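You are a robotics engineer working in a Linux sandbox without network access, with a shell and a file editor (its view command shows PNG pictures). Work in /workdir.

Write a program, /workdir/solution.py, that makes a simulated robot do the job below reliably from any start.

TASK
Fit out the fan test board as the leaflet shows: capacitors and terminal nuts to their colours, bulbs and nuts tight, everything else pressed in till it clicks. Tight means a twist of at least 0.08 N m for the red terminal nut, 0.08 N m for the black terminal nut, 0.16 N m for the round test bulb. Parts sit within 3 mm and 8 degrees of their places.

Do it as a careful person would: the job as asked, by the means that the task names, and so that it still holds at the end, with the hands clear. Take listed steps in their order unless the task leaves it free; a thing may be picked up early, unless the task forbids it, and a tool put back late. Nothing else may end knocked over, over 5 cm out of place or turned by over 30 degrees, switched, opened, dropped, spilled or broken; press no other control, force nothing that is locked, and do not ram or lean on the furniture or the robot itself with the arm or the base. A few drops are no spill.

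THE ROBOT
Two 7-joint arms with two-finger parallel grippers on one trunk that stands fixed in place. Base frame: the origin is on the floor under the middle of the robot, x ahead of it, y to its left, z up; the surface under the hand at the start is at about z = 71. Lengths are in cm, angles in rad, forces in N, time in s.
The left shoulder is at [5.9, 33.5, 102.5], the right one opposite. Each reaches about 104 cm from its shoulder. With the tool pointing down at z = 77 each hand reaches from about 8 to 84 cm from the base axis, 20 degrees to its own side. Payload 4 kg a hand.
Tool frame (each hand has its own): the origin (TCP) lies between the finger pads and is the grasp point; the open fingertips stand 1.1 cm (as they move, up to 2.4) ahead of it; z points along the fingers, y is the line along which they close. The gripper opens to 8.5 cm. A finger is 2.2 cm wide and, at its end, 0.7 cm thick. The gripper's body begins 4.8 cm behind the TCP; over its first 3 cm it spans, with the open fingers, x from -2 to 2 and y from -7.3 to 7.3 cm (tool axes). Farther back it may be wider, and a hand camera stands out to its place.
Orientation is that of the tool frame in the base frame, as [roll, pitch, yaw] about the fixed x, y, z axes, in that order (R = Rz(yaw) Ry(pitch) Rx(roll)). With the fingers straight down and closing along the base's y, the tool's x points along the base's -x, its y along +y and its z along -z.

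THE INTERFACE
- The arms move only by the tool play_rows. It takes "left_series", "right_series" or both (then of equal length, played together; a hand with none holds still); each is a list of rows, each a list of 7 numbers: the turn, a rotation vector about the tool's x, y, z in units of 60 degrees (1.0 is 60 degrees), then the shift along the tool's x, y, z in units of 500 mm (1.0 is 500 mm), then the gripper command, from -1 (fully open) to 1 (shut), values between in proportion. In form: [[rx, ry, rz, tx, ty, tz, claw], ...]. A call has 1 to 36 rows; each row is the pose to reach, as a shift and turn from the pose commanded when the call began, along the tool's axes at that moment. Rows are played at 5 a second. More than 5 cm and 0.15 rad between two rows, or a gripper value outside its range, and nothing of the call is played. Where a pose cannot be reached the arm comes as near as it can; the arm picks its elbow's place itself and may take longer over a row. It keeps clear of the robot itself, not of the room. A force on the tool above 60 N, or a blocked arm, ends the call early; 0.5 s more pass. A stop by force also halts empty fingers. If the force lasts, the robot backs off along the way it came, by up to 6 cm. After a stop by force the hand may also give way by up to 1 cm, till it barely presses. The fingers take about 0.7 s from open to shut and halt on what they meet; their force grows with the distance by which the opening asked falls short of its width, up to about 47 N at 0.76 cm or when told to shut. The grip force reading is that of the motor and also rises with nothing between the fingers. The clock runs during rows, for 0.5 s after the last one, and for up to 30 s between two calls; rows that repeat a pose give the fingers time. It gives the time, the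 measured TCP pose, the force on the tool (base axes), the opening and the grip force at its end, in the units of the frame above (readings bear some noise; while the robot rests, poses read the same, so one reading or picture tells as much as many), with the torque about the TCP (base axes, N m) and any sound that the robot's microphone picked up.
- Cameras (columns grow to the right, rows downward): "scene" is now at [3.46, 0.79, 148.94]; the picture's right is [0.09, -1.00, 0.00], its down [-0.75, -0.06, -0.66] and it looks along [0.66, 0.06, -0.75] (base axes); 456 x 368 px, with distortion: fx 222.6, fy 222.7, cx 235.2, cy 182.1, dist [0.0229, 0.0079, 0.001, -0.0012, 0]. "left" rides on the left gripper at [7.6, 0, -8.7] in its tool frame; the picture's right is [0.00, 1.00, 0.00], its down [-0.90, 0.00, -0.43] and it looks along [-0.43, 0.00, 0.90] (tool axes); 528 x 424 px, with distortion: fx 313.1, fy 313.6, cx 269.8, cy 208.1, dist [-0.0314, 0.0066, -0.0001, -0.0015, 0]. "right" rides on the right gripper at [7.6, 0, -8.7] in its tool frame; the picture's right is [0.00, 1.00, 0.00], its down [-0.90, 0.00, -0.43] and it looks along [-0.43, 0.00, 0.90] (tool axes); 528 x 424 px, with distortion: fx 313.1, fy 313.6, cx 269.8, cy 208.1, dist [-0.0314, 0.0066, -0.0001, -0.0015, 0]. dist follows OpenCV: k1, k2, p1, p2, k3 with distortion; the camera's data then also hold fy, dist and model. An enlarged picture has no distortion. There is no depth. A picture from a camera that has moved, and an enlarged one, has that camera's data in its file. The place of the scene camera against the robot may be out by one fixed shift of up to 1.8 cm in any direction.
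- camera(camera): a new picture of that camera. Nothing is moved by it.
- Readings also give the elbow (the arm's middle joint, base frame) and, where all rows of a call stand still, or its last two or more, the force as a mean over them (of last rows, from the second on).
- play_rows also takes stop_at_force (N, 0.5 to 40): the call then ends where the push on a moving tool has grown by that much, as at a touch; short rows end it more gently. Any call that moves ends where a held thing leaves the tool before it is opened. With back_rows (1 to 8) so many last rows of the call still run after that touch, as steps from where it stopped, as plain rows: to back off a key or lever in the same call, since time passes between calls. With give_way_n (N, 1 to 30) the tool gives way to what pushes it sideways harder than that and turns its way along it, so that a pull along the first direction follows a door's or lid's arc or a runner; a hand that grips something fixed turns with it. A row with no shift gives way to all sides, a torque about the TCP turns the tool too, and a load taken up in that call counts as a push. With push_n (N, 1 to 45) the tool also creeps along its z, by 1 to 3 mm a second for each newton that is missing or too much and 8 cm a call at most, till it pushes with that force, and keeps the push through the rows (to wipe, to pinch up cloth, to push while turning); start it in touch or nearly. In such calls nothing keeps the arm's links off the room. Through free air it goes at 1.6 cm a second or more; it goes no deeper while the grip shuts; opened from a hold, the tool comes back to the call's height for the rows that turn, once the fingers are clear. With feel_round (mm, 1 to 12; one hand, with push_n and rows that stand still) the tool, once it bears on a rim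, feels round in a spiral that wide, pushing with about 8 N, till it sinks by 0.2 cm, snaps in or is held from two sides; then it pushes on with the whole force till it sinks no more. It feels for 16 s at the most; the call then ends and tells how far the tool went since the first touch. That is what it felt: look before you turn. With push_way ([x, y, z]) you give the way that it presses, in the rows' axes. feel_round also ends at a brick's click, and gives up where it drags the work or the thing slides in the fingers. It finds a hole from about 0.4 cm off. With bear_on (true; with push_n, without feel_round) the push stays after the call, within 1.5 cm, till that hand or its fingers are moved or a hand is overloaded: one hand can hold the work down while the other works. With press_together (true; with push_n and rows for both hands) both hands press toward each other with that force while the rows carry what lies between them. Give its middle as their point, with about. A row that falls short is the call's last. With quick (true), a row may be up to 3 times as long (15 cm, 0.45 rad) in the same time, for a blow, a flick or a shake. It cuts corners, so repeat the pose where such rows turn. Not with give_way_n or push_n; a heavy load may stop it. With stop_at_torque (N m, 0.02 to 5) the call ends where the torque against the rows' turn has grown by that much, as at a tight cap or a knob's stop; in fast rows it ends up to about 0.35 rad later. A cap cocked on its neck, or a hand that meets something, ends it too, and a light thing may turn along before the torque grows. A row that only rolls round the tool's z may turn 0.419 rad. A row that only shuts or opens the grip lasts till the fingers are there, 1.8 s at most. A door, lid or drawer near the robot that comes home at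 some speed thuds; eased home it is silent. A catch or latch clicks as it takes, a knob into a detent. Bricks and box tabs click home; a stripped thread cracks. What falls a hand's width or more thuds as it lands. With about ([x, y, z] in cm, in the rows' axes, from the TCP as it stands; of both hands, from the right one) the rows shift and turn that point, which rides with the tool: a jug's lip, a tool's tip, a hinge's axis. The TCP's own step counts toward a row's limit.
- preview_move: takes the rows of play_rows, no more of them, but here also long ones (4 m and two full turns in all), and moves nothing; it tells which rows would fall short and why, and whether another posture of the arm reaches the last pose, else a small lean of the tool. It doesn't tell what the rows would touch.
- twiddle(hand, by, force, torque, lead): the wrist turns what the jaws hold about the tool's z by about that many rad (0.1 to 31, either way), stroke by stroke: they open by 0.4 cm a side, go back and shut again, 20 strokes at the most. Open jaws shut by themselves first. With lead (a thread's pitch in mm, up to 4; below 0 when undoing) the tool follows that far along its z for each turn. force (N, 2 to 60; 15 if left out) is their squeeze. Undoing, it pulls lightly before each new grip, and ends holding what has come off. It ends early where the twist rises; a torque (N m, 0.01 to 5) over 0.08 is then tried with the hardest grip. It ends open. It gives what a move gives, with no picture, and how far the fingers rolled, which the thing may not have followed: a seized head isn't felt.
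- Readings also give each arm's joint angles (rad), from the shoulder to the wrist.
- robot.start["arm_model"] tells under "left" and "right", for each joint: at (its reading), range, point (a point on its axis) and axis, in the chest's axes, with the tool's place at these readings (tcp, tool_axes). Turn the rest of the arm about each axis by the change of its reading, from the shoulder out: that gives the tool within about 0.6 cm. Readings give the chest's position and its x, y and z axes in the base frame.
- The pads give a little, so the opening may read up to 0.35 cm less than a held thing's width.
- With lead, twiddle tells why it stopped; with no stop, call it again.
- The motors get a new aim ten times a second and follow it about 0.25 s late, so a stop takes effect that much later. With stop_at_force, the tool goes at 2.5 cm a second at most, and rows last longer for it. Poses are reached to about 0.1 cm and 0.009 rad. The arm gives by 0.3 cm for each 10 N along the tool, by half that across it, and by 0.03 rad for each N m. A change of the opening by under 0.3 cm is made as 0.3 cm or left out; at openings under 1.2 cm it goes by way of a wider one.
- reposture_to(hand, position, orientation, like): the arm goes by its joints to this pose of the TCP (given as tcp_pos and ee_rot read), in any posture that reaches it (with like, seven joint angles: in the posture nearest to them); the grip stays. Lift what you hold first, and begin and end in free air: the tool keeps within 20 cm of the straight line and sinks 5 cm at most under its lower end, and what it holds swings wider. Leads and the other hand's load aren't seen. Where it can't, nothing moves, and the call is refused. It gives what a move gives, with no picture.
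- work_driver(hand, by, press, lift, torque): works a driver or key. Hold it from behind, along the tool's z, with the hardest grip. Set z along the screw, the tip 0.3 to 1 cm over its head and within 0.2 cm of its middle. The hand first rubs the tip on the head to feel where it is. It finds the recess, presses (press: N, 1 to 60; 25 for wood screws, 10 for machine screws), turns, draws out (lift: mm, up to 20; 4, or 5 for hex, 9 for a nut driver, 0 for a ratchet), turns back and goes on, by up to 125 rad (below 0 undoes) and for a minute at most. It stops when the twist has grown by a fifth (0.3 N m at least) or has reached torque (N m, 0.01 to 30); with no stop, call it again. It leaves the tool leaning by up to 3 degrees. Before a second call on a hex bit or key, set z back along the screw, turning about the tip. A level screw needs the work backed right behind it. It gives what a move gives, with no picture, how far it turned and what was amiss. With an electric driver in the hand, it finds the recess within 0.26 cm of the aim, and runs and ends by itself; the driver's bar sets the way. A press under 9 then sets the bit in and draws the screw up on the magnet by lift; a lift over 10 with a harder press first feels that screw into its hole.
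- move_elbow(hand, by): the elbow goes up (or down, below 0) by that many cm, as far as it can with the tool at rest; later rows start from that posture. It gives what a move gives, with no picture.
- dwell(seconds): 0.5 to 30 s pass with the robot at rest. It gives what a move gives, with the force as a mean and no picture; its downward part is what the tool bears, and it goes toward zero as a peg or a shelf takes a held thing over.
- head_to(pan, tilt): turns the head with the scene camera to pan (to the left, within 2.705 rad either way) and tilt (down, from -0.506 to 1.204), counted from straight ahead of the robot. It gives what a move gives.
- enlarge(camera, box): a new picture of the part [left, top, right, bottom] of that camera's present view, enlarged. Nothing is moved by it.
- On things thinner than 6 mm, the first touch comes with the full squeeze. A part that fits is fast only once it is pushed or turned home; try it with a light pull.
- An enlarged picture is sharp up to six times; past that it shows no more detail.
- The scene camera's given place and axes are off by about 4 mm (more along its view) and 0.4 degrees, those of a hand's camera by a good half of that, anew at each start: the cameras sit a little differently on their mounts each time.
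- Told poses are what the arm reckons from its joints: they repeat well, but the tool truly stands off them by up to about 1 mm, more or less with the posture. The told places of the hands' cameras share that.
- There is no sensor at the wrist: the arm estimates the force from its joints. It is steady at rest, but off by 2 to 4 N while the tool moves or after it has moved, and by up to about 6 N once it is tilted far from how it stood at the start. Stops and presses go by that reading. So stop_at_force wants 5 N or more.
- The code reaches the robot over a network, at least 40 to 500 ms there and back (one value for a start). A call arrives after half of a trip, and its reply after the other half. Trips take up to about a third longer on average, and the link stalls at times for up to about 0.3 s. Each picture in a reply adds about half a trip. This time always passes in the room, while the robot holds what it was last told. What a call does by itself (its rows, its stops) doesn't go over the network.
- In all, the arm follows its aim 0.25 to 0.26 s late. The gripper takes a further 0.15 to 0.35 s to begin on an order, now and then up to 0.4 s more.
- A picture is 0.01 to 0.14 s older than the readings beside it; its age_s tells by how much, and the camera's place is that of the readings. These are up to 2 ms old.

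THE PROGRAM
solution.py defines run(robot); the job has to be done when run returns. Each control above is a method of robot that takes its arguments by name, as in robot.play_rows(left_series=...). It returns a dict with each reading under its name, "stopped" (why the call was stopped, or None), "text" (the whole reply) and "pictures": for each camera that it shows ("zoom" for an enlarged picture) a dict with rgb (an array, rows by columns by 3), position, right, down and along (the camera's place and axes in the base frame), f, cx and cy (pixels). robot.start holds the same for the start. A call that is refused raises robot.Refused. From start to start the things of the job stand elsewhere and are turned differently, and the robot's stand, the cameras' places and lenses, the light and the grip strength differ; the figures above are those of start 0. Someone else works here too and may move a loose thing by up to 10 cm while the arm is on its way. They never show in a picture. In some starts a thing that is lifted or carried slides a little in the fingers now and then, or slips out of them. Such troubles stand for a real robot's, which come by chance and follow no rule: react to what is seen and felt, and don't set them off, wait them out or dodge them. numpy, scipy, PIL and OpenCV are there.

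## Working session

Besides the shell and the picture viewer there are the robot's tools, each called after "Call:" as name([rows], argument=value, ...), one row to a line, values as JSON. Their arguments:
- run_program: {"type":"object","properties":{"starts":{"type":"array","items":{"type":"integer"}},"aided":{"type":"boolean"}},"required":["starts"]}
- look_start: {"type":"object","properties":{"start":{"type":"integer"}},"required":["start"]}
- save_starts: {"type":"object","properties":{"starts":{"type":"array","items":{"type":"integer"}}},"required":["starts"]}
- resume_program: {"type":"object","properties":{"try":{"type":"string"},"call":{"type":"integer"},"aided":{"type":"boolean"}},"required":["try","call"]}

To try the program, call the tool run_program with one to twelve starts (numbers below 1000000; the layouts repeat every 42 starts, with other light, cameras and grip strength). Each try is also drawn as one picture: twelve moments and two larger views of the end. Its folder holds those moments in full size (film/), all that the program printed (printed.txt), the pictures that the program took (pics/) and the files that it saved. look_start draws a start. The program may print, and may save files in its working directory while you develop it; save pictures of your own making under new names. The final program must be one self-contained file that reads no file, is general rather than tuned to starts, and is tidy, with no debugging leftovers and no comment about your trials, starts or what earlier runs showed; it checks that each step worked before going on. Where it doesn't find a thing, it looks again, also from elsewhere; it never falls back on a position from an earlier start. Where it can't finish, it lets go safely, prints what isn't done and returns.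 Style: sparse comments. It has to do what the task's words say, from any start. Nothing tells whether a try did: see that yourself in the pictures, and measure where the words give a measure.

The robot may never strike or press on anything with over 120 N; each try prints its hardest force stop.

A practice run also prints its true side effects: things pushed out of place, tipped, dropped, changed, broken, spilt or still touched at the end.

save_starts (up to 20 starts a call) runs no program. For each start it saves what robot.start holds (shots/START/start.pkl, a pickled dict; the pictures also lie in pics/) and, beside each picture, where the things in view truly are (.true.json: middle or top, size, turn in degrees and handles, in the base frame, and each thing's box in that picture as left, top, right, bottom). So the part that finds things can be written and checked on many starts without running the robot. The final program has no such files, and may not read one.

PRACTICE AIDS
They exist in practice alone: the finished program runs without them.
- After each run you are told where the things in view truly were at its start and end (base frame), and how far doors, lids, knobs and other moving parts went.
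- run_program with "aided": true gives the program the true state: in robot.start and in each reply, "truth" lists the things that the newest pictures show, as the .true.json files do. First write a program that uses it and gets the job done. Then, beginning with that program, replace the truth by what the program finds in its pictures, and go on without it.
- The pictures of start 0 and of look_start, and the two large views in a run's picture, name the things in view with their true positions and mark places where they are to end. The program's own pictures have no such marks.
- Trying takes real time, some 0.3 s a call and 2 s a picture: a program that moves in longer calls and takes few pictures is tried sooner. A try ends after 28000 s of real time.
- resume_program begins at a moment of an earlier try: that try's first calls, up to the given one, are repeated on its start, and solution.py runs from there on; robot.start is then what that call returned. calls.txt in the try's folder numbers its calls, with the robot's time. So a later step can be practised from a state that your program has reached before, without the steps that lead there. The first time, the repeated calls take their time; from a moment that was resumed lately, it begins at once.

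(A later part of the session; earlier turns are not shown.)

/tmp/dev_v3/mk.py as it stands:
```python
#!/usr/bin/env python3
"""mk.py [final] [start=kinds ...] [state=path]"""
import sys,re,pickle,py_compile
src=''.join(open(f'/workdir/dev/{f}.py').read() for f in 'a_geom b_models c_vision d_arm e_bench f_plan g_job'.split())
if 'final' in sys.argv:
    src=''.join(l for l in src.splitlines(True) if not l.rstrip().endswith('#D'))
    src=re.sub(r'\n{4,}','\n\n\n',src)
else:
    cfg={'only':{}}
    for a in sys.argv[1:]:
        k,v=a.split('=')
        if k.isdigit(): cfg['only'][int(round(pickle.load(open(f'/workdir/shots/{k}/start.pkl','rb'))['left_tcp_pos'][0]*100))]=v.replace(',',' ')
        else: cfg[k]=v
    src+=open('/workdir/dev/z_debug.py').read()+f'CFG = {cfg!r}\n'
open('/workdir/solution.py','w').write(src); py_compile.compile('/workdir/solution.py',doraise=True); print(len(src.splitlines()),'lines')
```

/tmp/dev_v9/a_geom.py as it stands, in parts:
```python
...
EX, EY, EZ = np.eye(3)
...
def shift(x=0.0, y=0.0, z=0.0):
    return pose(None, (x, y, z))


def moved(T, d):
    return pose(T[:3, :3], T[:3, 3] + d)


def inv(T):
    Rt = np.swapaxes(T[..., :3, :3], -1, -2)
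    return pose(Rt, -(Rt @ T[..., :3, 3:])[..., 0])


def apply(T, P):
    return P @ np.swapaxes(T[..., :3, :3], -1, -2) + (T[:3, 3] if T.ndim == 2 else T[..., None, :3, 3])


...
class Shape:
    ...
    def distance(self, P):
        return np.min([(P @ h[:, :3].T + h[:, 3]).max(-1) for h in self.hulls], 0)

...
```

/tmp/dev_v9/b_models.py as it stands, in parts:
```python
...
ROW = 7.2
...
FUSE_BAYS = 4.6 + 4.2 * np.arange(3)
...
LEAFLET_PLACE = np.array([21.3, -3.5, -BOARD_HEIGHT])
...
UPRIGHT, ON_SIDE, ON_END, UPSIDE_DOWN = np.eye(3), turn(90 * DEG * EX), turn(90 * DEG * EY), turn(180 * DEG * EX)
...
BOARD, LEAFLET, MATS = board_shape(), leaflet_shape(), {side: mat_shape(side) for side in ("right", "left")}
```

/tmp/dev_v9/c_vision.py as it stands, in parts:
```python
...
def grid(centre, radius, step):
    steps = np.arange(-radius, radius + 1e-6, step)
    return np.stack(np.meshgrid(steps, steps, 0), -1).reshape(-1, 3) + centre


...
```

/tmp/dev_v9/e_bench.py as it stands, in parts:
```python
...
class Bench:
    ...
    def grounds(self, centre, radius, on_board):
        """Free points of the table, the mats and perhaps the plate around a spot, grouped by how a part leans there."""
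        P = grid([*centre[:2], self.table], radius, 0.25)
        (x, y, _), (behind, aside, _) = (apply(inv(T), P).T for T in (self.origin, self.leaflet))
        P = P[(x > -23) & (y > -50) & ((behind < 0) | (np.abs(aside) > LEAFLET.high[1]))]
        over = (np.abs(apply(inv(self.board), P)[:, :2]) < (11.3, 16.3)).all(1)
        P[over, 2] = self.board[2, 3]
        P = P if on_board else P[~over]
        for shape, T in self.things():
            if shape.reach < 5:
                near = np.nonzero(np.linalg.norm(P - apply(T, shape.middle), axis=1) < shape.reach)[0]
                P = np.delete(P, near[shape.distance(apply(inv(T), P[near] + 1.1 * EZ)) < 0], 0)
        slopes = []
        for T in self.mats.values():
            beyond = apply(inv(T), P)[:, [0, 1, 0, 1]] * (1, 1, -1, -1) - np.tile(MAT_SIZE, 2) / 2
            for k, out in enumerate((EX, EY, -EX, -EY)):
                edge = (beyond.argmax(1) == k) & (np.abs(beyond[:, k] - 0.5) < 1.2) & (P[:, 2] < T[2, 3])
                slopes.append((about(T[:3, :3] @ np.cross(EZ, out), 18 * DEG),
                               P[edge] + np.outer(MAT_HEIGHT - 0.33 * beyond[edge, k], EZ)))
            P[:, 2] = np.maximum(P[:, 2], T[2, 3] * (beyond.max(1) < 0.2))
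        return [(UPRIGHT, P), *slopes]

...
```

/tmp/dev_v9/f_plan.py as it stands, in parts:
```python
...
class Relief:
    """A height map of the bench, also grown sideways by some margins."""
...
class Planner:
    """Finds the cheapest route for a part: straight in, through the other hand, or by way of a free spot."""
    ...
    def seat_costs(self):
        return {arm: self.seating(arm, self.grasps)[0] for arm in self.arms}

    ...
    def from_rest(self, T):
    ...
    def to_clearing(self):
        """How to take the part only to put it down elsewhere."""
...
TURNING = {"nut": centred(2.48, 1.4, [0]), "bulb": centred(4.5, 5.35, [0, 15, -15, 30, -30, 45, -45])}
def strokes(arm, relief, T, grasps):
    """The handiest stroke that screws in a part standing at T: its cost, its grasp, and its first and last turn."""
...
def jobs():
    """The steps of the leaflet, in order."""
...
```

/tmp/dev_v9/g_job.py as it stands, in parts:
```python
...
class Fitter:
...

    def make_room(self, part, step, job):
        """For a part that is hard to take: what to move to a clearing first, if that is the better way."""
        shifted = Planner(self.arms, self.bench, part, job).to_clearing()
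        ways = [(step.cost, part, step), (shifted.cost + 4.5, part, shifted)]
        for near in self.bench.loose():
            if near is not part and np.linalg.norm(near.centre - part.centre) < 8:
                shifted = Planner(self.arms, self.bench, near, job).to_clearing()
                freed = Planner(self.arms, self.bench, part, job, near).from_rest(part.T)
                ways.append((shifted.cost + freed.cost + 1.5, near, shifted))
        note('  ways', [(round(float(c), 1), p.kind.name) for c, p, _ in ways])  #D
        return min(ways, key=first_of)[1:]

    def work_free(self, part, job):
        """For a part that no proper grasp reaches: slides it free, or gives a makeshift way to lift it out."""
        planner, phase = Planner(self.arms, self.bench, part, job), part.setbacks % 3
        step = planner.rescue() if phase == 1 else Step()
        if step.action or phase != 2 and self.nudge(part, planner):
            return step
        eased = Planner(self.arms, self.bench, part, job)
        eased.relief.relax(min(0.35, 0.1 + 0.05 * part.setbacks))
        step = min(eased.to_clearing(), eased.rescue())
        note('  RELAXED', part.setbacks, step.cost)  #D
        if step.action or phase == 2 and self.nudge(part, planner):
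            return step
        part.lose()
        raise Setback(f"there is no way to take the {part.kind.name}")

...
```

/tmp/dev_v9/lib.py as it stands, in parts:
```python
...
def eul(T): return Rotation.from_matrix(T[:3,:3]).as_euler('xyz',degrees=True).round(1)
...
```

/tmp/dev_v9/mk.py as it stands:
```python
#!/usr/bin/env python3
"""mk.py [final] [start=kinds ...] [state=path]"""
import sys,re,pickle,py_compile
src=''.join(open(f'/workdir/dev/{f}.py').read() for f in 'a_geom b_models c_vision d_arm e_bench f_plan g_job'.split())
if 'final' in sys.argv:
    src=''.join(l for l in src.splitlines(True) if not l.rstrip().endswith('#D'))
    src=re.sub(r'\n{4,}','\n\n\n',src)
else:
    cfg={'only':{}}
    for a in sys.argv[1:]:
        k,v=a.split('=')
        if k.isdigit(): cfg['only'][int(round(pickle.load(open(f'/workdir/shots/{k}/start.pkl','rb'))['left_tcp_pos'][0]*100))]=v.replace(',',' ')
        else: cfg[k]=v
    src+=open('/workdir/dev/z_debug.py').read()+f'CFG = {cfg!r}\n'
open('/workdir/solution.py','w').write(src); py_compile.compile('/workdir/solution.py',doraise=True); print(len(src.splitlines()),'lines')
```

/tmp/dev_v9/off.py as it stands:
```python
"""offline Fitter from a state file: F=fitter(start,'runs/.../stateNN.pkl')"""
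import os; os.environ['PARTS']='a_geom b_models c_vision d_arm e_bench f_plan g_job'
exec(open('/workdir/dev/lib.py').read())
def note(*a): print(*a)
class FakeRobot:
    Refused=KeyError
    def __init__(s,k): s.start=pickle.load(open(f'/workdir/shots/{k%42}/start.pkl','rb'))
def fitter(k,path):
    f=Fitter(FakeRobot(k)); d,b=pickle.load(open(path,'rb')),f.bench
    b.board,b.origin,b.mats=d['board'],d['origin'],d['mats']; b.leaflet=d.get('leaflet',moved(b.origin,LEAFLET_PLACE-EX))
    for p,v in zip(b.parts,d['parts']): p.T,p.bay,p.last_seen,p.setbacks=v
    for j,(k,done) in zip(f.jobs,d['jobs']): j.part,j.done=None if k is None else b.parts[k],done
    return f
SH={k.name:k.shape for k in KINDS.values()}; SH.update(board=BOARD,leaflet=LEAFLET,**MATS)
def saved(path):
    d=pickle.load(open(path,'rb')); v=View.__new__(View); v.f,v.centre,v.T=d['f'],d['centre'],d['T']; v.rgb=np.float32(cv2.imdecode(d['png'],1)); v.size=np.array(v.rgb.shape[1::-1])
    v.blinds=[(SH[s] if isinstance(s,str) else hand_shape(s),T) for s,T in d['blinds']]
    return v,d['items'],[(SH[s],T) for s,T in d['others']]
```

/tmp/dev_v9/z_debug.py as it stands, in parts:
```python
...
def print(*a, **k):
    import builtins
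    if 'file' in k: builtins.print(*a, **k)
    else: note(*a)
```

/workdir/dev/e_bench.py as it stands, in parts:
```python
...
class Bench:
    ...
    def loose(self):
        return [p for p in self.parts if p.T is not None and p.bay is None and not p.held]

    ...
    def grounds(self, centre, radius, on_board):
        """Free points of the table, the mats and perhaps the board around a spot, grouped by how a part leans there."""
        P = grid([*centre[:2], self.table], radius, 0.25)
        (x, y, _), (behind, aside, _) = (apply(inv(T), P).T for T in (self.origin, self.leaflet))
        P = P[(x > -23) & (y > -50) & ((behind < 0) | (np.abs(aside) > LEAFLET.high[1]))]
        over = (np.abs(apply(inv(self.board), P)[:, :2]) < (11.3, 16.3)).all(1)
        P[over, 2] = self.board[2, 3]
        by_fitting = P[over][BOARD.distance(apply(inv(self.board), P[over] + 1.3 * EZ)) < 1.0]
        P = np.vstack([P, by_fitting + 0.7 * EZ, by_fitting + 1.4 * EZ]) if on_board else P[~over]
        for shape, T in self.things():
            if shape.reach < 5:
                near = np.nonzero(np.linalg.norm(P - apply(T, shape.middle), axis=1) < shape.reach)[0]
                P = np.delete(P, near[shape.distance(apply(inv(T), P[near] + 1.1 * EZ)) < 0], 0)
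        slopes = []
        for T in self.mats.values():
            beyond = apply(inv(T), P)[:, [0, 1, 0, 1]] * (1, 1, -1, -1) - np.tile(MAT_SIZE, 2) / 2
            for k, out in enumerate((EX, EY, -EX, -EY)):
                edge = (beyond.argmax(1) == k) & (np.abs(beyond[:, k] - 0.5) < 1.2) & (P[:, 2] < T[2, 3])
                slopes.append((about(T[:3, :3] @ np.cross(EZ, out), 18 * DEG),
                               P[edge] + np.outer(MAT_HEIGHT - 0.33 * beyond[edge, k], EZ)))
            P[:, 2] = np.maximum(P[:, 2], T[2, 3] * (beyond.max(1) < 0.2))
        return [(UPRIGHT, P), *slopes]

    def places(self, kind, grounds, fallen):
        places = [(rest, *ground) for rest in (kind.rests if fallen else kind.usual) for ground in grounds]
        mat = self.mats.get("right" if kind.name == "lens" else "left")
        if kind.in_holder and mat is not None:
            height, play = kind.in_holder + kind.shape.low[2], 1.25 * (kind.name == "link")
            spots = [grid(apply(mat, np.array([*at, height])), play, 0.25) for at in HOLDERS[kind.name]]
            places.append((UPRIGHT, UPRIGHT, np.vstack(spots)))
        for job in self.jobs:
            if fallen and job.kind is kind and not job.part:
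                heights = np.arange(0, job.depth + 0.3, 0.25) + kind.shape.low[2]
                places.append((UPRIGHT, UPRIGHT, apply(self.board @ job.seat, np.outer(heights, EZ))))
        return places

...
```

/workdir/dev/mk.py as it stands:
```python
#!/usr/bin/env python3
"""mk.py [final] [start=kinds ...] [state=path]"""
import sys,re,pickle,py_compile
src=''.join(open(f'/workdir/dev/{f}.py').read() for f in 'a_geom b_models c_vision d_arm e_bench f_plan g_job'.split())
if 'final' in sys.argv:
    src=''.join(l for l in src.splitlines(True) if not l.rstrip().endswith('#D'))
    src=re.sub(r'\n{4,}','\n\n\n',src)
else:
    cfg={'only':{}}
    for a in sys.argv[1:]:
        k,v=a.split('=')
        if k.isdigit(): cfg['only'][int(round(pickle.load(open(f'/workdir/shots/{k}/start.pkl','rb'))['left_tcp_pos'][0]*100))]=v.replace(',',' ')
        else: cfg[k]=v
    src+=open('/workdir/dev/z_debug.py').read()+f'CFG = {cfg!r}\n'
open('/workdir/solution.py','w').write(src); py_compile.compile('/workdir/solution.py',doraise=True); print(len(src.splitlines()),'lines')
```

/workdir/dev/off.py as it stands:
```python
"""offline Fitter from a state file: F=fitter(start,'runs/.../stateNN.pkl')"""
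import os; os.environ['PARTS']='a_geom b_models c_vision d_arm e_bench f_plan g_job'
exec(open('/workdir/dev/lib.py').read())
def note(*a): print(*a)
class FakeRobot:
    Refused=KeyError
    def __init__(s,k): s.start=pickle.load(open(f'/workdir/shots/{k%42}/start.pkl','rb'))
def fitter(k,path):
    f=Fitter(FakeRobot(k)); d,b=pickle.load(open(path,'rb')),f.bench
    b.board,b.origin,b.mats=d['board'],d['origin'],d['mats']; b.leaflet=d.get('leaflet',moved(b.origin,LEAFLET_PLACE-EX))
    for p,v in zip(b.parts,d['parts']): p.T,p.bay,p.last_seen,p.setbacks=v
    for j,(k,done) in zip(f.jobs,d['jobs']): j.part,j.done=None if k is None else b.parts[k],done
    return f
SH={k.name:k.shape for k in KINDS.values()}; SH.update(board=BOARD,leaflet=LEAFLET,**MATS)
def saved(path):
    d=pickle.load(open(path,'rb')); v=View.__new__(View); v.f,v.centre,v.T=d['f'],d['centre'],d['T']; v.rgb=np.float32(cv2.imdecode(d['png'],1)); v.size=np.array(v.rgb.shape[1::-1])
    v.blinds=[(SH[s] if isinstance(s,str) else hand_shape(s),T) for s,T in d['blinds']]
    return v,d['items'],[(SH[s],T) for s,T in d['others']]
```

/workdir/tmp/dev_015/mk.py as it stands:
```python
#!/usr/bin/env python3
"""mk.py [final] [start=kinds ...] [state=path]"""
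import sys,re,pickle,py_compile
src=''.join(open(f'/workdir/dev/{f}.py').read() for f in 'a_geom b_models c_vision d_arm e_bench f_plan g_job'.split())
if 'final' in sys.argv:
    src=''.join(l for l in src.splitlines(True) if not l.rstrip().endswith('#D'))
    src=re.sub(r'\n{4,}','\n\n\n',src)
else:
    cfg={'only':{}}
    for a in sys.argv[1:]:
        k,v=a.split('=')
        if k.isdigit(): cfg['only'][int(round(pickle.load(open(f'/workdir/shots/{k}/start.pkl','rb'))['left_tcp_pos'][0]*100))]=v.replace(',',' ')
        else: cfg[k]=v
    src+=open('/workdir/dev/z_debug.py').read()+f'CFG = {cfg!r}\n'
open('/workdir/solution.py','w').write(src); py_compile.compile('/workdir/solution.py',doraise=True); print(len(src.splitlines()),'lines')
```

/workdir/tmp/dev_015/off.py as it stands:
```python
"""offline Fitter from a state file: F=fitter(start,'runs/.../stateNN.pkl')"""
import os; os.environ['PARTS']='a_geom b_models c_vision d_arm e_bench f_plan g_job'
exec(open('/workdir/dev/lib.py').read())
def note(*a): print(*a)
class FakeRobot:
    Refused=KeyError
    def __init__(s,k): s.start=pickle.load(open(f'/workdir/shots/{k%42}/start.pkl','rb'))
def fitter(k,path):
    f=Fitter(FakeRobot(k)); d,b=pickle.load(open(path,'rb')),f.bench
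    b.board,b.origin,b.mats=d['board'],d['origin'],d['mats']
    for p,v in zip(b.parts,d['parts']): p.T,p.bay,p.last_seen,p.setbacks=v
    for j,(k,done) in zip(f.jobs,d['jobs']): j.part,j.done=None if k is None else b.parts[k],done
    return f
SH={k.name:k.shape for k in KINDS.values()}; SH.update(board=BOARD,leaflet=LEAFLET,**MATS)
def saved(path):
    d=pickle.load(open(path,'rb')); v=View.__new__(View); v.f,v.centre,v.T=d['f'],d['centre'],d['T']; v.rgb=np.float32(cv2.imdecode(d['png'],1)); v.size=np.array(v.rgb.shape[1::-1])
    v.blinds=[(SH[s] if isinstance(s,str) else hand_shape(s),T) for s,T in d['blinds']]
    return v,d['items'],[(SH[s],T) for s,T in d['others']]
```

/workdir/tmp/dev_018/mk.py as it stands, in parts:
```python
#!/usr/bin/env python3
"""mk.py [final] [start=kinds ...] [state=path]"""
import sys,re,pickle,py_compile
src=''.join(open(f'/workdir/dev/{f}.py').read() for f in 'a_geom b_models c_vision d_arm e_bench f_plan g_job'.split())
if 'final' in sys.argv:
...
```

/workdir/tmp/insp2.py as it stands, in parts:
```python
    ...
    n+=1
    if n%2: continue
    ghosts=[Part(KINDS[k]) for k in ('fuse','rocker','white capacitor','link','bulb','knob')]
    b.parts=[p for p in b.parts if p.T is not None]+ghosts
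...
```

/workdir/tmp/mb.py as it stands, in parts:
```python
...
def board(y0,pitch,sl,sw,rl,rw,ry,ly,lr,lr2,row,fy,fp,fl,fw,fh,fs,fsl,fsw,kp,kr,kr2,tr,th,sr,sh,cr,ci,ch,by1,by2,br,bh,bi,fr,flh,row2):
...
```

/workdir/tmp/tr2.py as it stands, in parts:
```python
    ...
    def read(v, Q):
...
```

View /workdir/tmp/a.png

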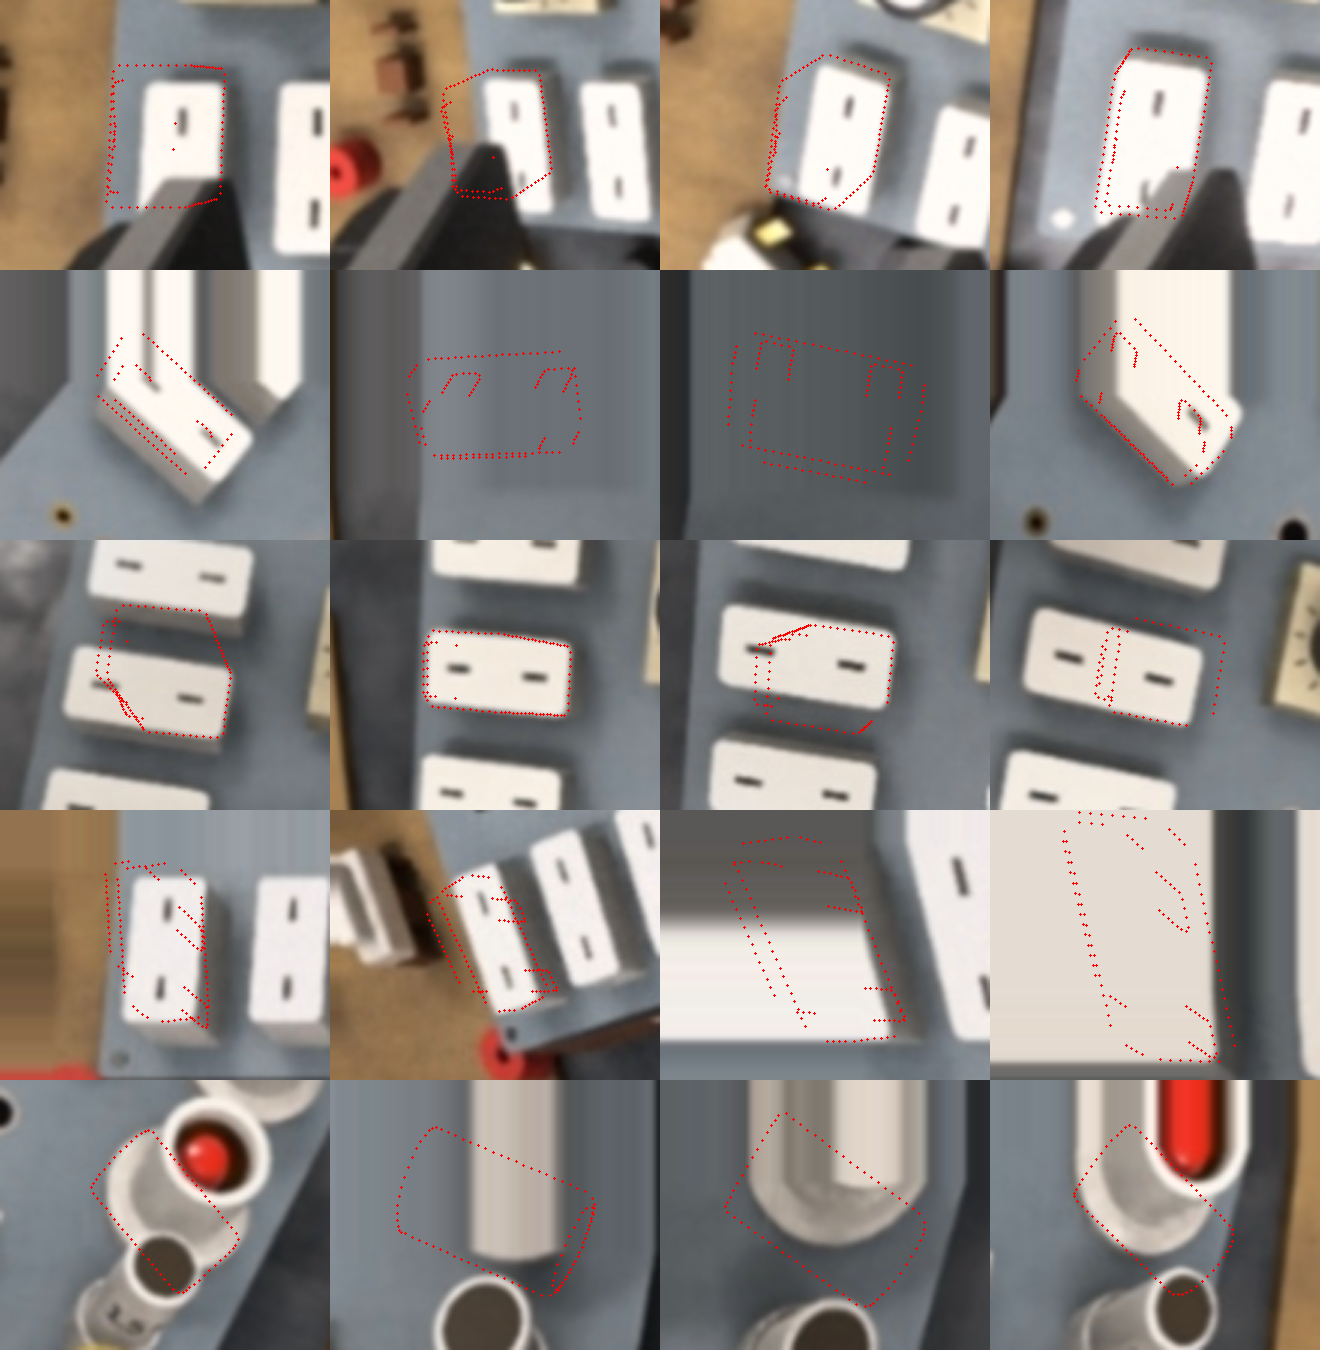

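```bash
cd /workdir && python3 - <<'E'
s=open('dev/e_bench.py').read()
old='''        by_fitting = P[over][BOARD.distance(apply(inv(self.board), P[over] + 1.3 * EZ)) < 1.0]
        P = np.vstack([P, by_fitting + 0.7 * EZ, by_fitting + 1.4 * EZ]) if on_board else P[~over]
'''
new='''        P = P if on_board else P[~over]
'''
assert old in s; s=s.replace(old,new)
s=s.replace('the mats and perhaps the board around a spot','the mats and perhaps the plate around a spot')
old='''        for job in self.jobs:
            if fallen and job.kind is kind and not job.part:
'''
new='''        if fallen and kind.name == "fuse":
            across_bases = [grid((-ROW, y, 0.9), 1.5, 0.25) for y in (FUSE_BAYS[1:] + FUSE_BAYS[:-1]) / 2]
            places.append((ON_SIDE, UPRIGHT, apply(self.board, np.vstack(across_bases))))
        for job in self.jobs:
            if fallen and job.kind is kind and not job.part:
'''
assert old in s; s=s.replace(old,new)
open('dev/e_bench.py','w').write(s)
E
python3 tmp/insp.py; sed -i "s/for k in ('fuse','rocker','white capacitor','link','bulb','knob')/for k in ('fuse','rocker')/; s/if n%2: continue/pass/" tmp/insp2.py; timeout 560 python3 tmp/insp2.py | grep -v "\[\]$"
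```

```text
3.1937012672424316 [('fuse', (array([-7.54, 10.68,  1.9 ]), array([-0.03,  0.99,  0.13]), np.float64(0.33267644423395876)))]
[(np.float64(0.31), array([-7.5, 13.1,  1.4])), (np.float64(0.27), array([-7. ,  8.7,  1.6])), (np.float64(0.26), array([-7.5,  8.6,  1.1])), (np.float64(0.2), array([-6.9, 13.1,  1.4])), (np.float64(0.18), array([-7.5,  8.6,  1.2])), (np.float64(0.18), array([-7.5,  8.2,  0.7]))]
023_start22 0423.6 5 [('rocker', [-6.6, 8.8, 2.4], 0.23)]
023_start22 0501.6 4 [('fuse', [-6.9, 11.4, 2.2], 0.3)]
023_start28 0886.4 4 [('fuse', [-6.9, 8.6, 1.9], 0.23)]
  FAITH yellow capacitor -0.4362001548745118 -0.4362001548745118
026_start72 0479.7 4 [('fuse', [-7.5, 12.5, 2.0], 0.29)]
029_start136 1139.4 6 [('fuse', [-7.5, 10.7, 1.9], 0.33)]
  FAITH yellow capacitor -0.1868367991401776 -0.1868367991401776
029_start140 0818.8 6 [('fuse', [-7.5, 8.6, 1.8], 0.22)]
029_start142 0546.6 9 [('rocker', [-6.5, 12.8, 2.6], 0.23)]
```

```bash
cd /workdir && python3 - <<'E'
s=open('dev/g_job.py').read()
old=s[s.index('    def make_room(self'):s.index('    def work_free(self')]
new='''    def make_room(self, part, step, job):
        """For a part that is hard to take or to fit: what to move to a clearing first, if that is the better way."""
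        planner, seat = Planner(self.arms, self.bench, part, job), (self.bench.board @ job.seat)[:3, 3]
        shifted, fitting = planner.to_clearing(), min(costs.min() for costs in planner.seat_costs.values())
        ways = [(step.cost, part, step), (shifted.cost + max(4.5, fitting), part, shifted)]
        for near in self.bench.loose():
            if near is not part and np.linalg.norm(near.centre - [part.centre, seat], axis=1).min() < 8:
                shifted = Planner(self.arms, self.bench, near, job).to_clearing()
                freed = Planner(self.arms, self.bench, part, job, near).from_rest(part.T)
                ways.append((shifted.cost + freed.cost + 1.5, near, shifted))
        note('  ways', [(round(float(c), 1), p.kind.name) for c, p, _ in ways])  #D
        return min(ways, key=first_of)[1:]

'''
s=s.replace(old,new); open('dev/g_job.py','w').write(s)
E
ls runs | grep -E "_start(14|56|98|140)$"; cat > tmp/leafcost.py <<'E'
exec(open('/workdir/dev/off.py').read())
for k in (7,8,10,18,19):
    for x in (20.3,15.5,14.0):
        F=fitter(140,f'/workdir/runs/029_start140/dbg/state{k:02d}.pkl'); b=F.bench
        b.leaflet=moved(b.origin,LEAFLET_PLACE*(0,1,1)+x*EX); job=F.jobs[k]
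        part=next(p for p in b.parts if p.kind is job.kind and p.bay is None)
        if part.T is None: part.T=shift(60,-30,73)
        pl=Planner(F.arms,b,part,job); out=[round(float(c.min()),1) for c in pl.seat_costs.values()]
        if job.pitch: out+=[round(float(strokes(a,Relief(b),b.board@job.seat,TURNING['bulb'])[0]),1) for a in F.arms]
        print(job,x,out,(inv(b.origin)@b.board@job.seat)[:2,3].round(1),eul(b.board) if 'eul' in globals() else '')
E
python3 tmp/leafcost.py
```

```text
014_start14
015_start14
016_start14
017_start14
018_start14
022_start56
029_start140
white capacitor at (7.2, -0.4) on the board 20.3 [0.7, 0.5] [ 7.2 -0.4] [-0. -0. -0.]
white capacitor at (7.2, -0.4) on the board 15.5 [0.7, 0.5] [ 7.2 -0.4] [-0. -0. -0.]
white capacitor at (7.2, -0.4) on the board 14.0 [0.7, 0.5] [ 7.2 -0.4] [-0. -0. -0.]
yellow capacitor at (7.2, -4.7) on the board 20.3 [0.7, 0.3] [ 7.1 -4.7] [ 0.   0.  -0.1]
yellow capacitor at (7.2, -4.7) on the board 15.5 [0.7, 0.3] [ 7.1 -4.7] [ 0.   0.  -0.1]
yellow capacitor at (7.2, -4.7) on the board 14.0 [0.7, 0.3] [ 7.1 -4.7] [ 0.   0.  -0.1]
green capacitor at (7.2, -13.3) on the board 20.3 [1.1, 0.3] [  7.1 -13.3] [ 0.   0.  -0.1]
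green capacitor at (7.2, -13.3) on the board 15.5 [1.1, 0.3] [  7.1 -13.3] [ 0.   0.  -0.1]
green capacitor at (7.2, -13.3) on the board 14.0 [1.1, 0.3] [  7.1 -13.3] [ 0.   0.  -0.1]
bulb at (7.2, 5.5) on the board 20.3 [0.6, 1.4, 0.8, 1.8] [7.1 5.4] [-0.  -0.  -0.1]
bulb at (7.2, 5.5) on the board 15.5 [0.6, 1.4, 0.8, 1.8] [7.1 5.4] [-0.  -0.  -0.1]
bulb at (7.2, 5.5) on the board 14.0 [0.6, 1.4, 0.8, 1.8] [7.1 5.4] [-0.  -0.  -0.1]
bulb at (7.2, 12.2) on the board 20.3 [0.6, 2.6, 1.0, 3.1] [ 7.2 12.1] [ 0.  -0.  -0.2]
bulb at (7.2, 12.2) on the board 15.5 [0.6, 2.6, 1.0, 3.1] [ 7.2 12.1] [ 0.  -0.  -0.2]
bulb at (7.2, 12.2) on the board 14.0 [0.6, 2.6, 1.0, 3.1] [ 7.2 12.1] [ 0.  -0.  -0.2]
```

```bash
cd /workdir && python3 dev/mk.py final && python3 tmp/lint.py; cp solution.py /tmp/final_v10.py; python3 dev/mk.py && rm -rf /tmp/dev_v10 && cp -r dev /tmp/dev_v10; df -h /workdir | tail -1
```

```text
2551 lines
undefined []
2687 lines
/dev/vda        252G  4.8G   77G   6% /
```

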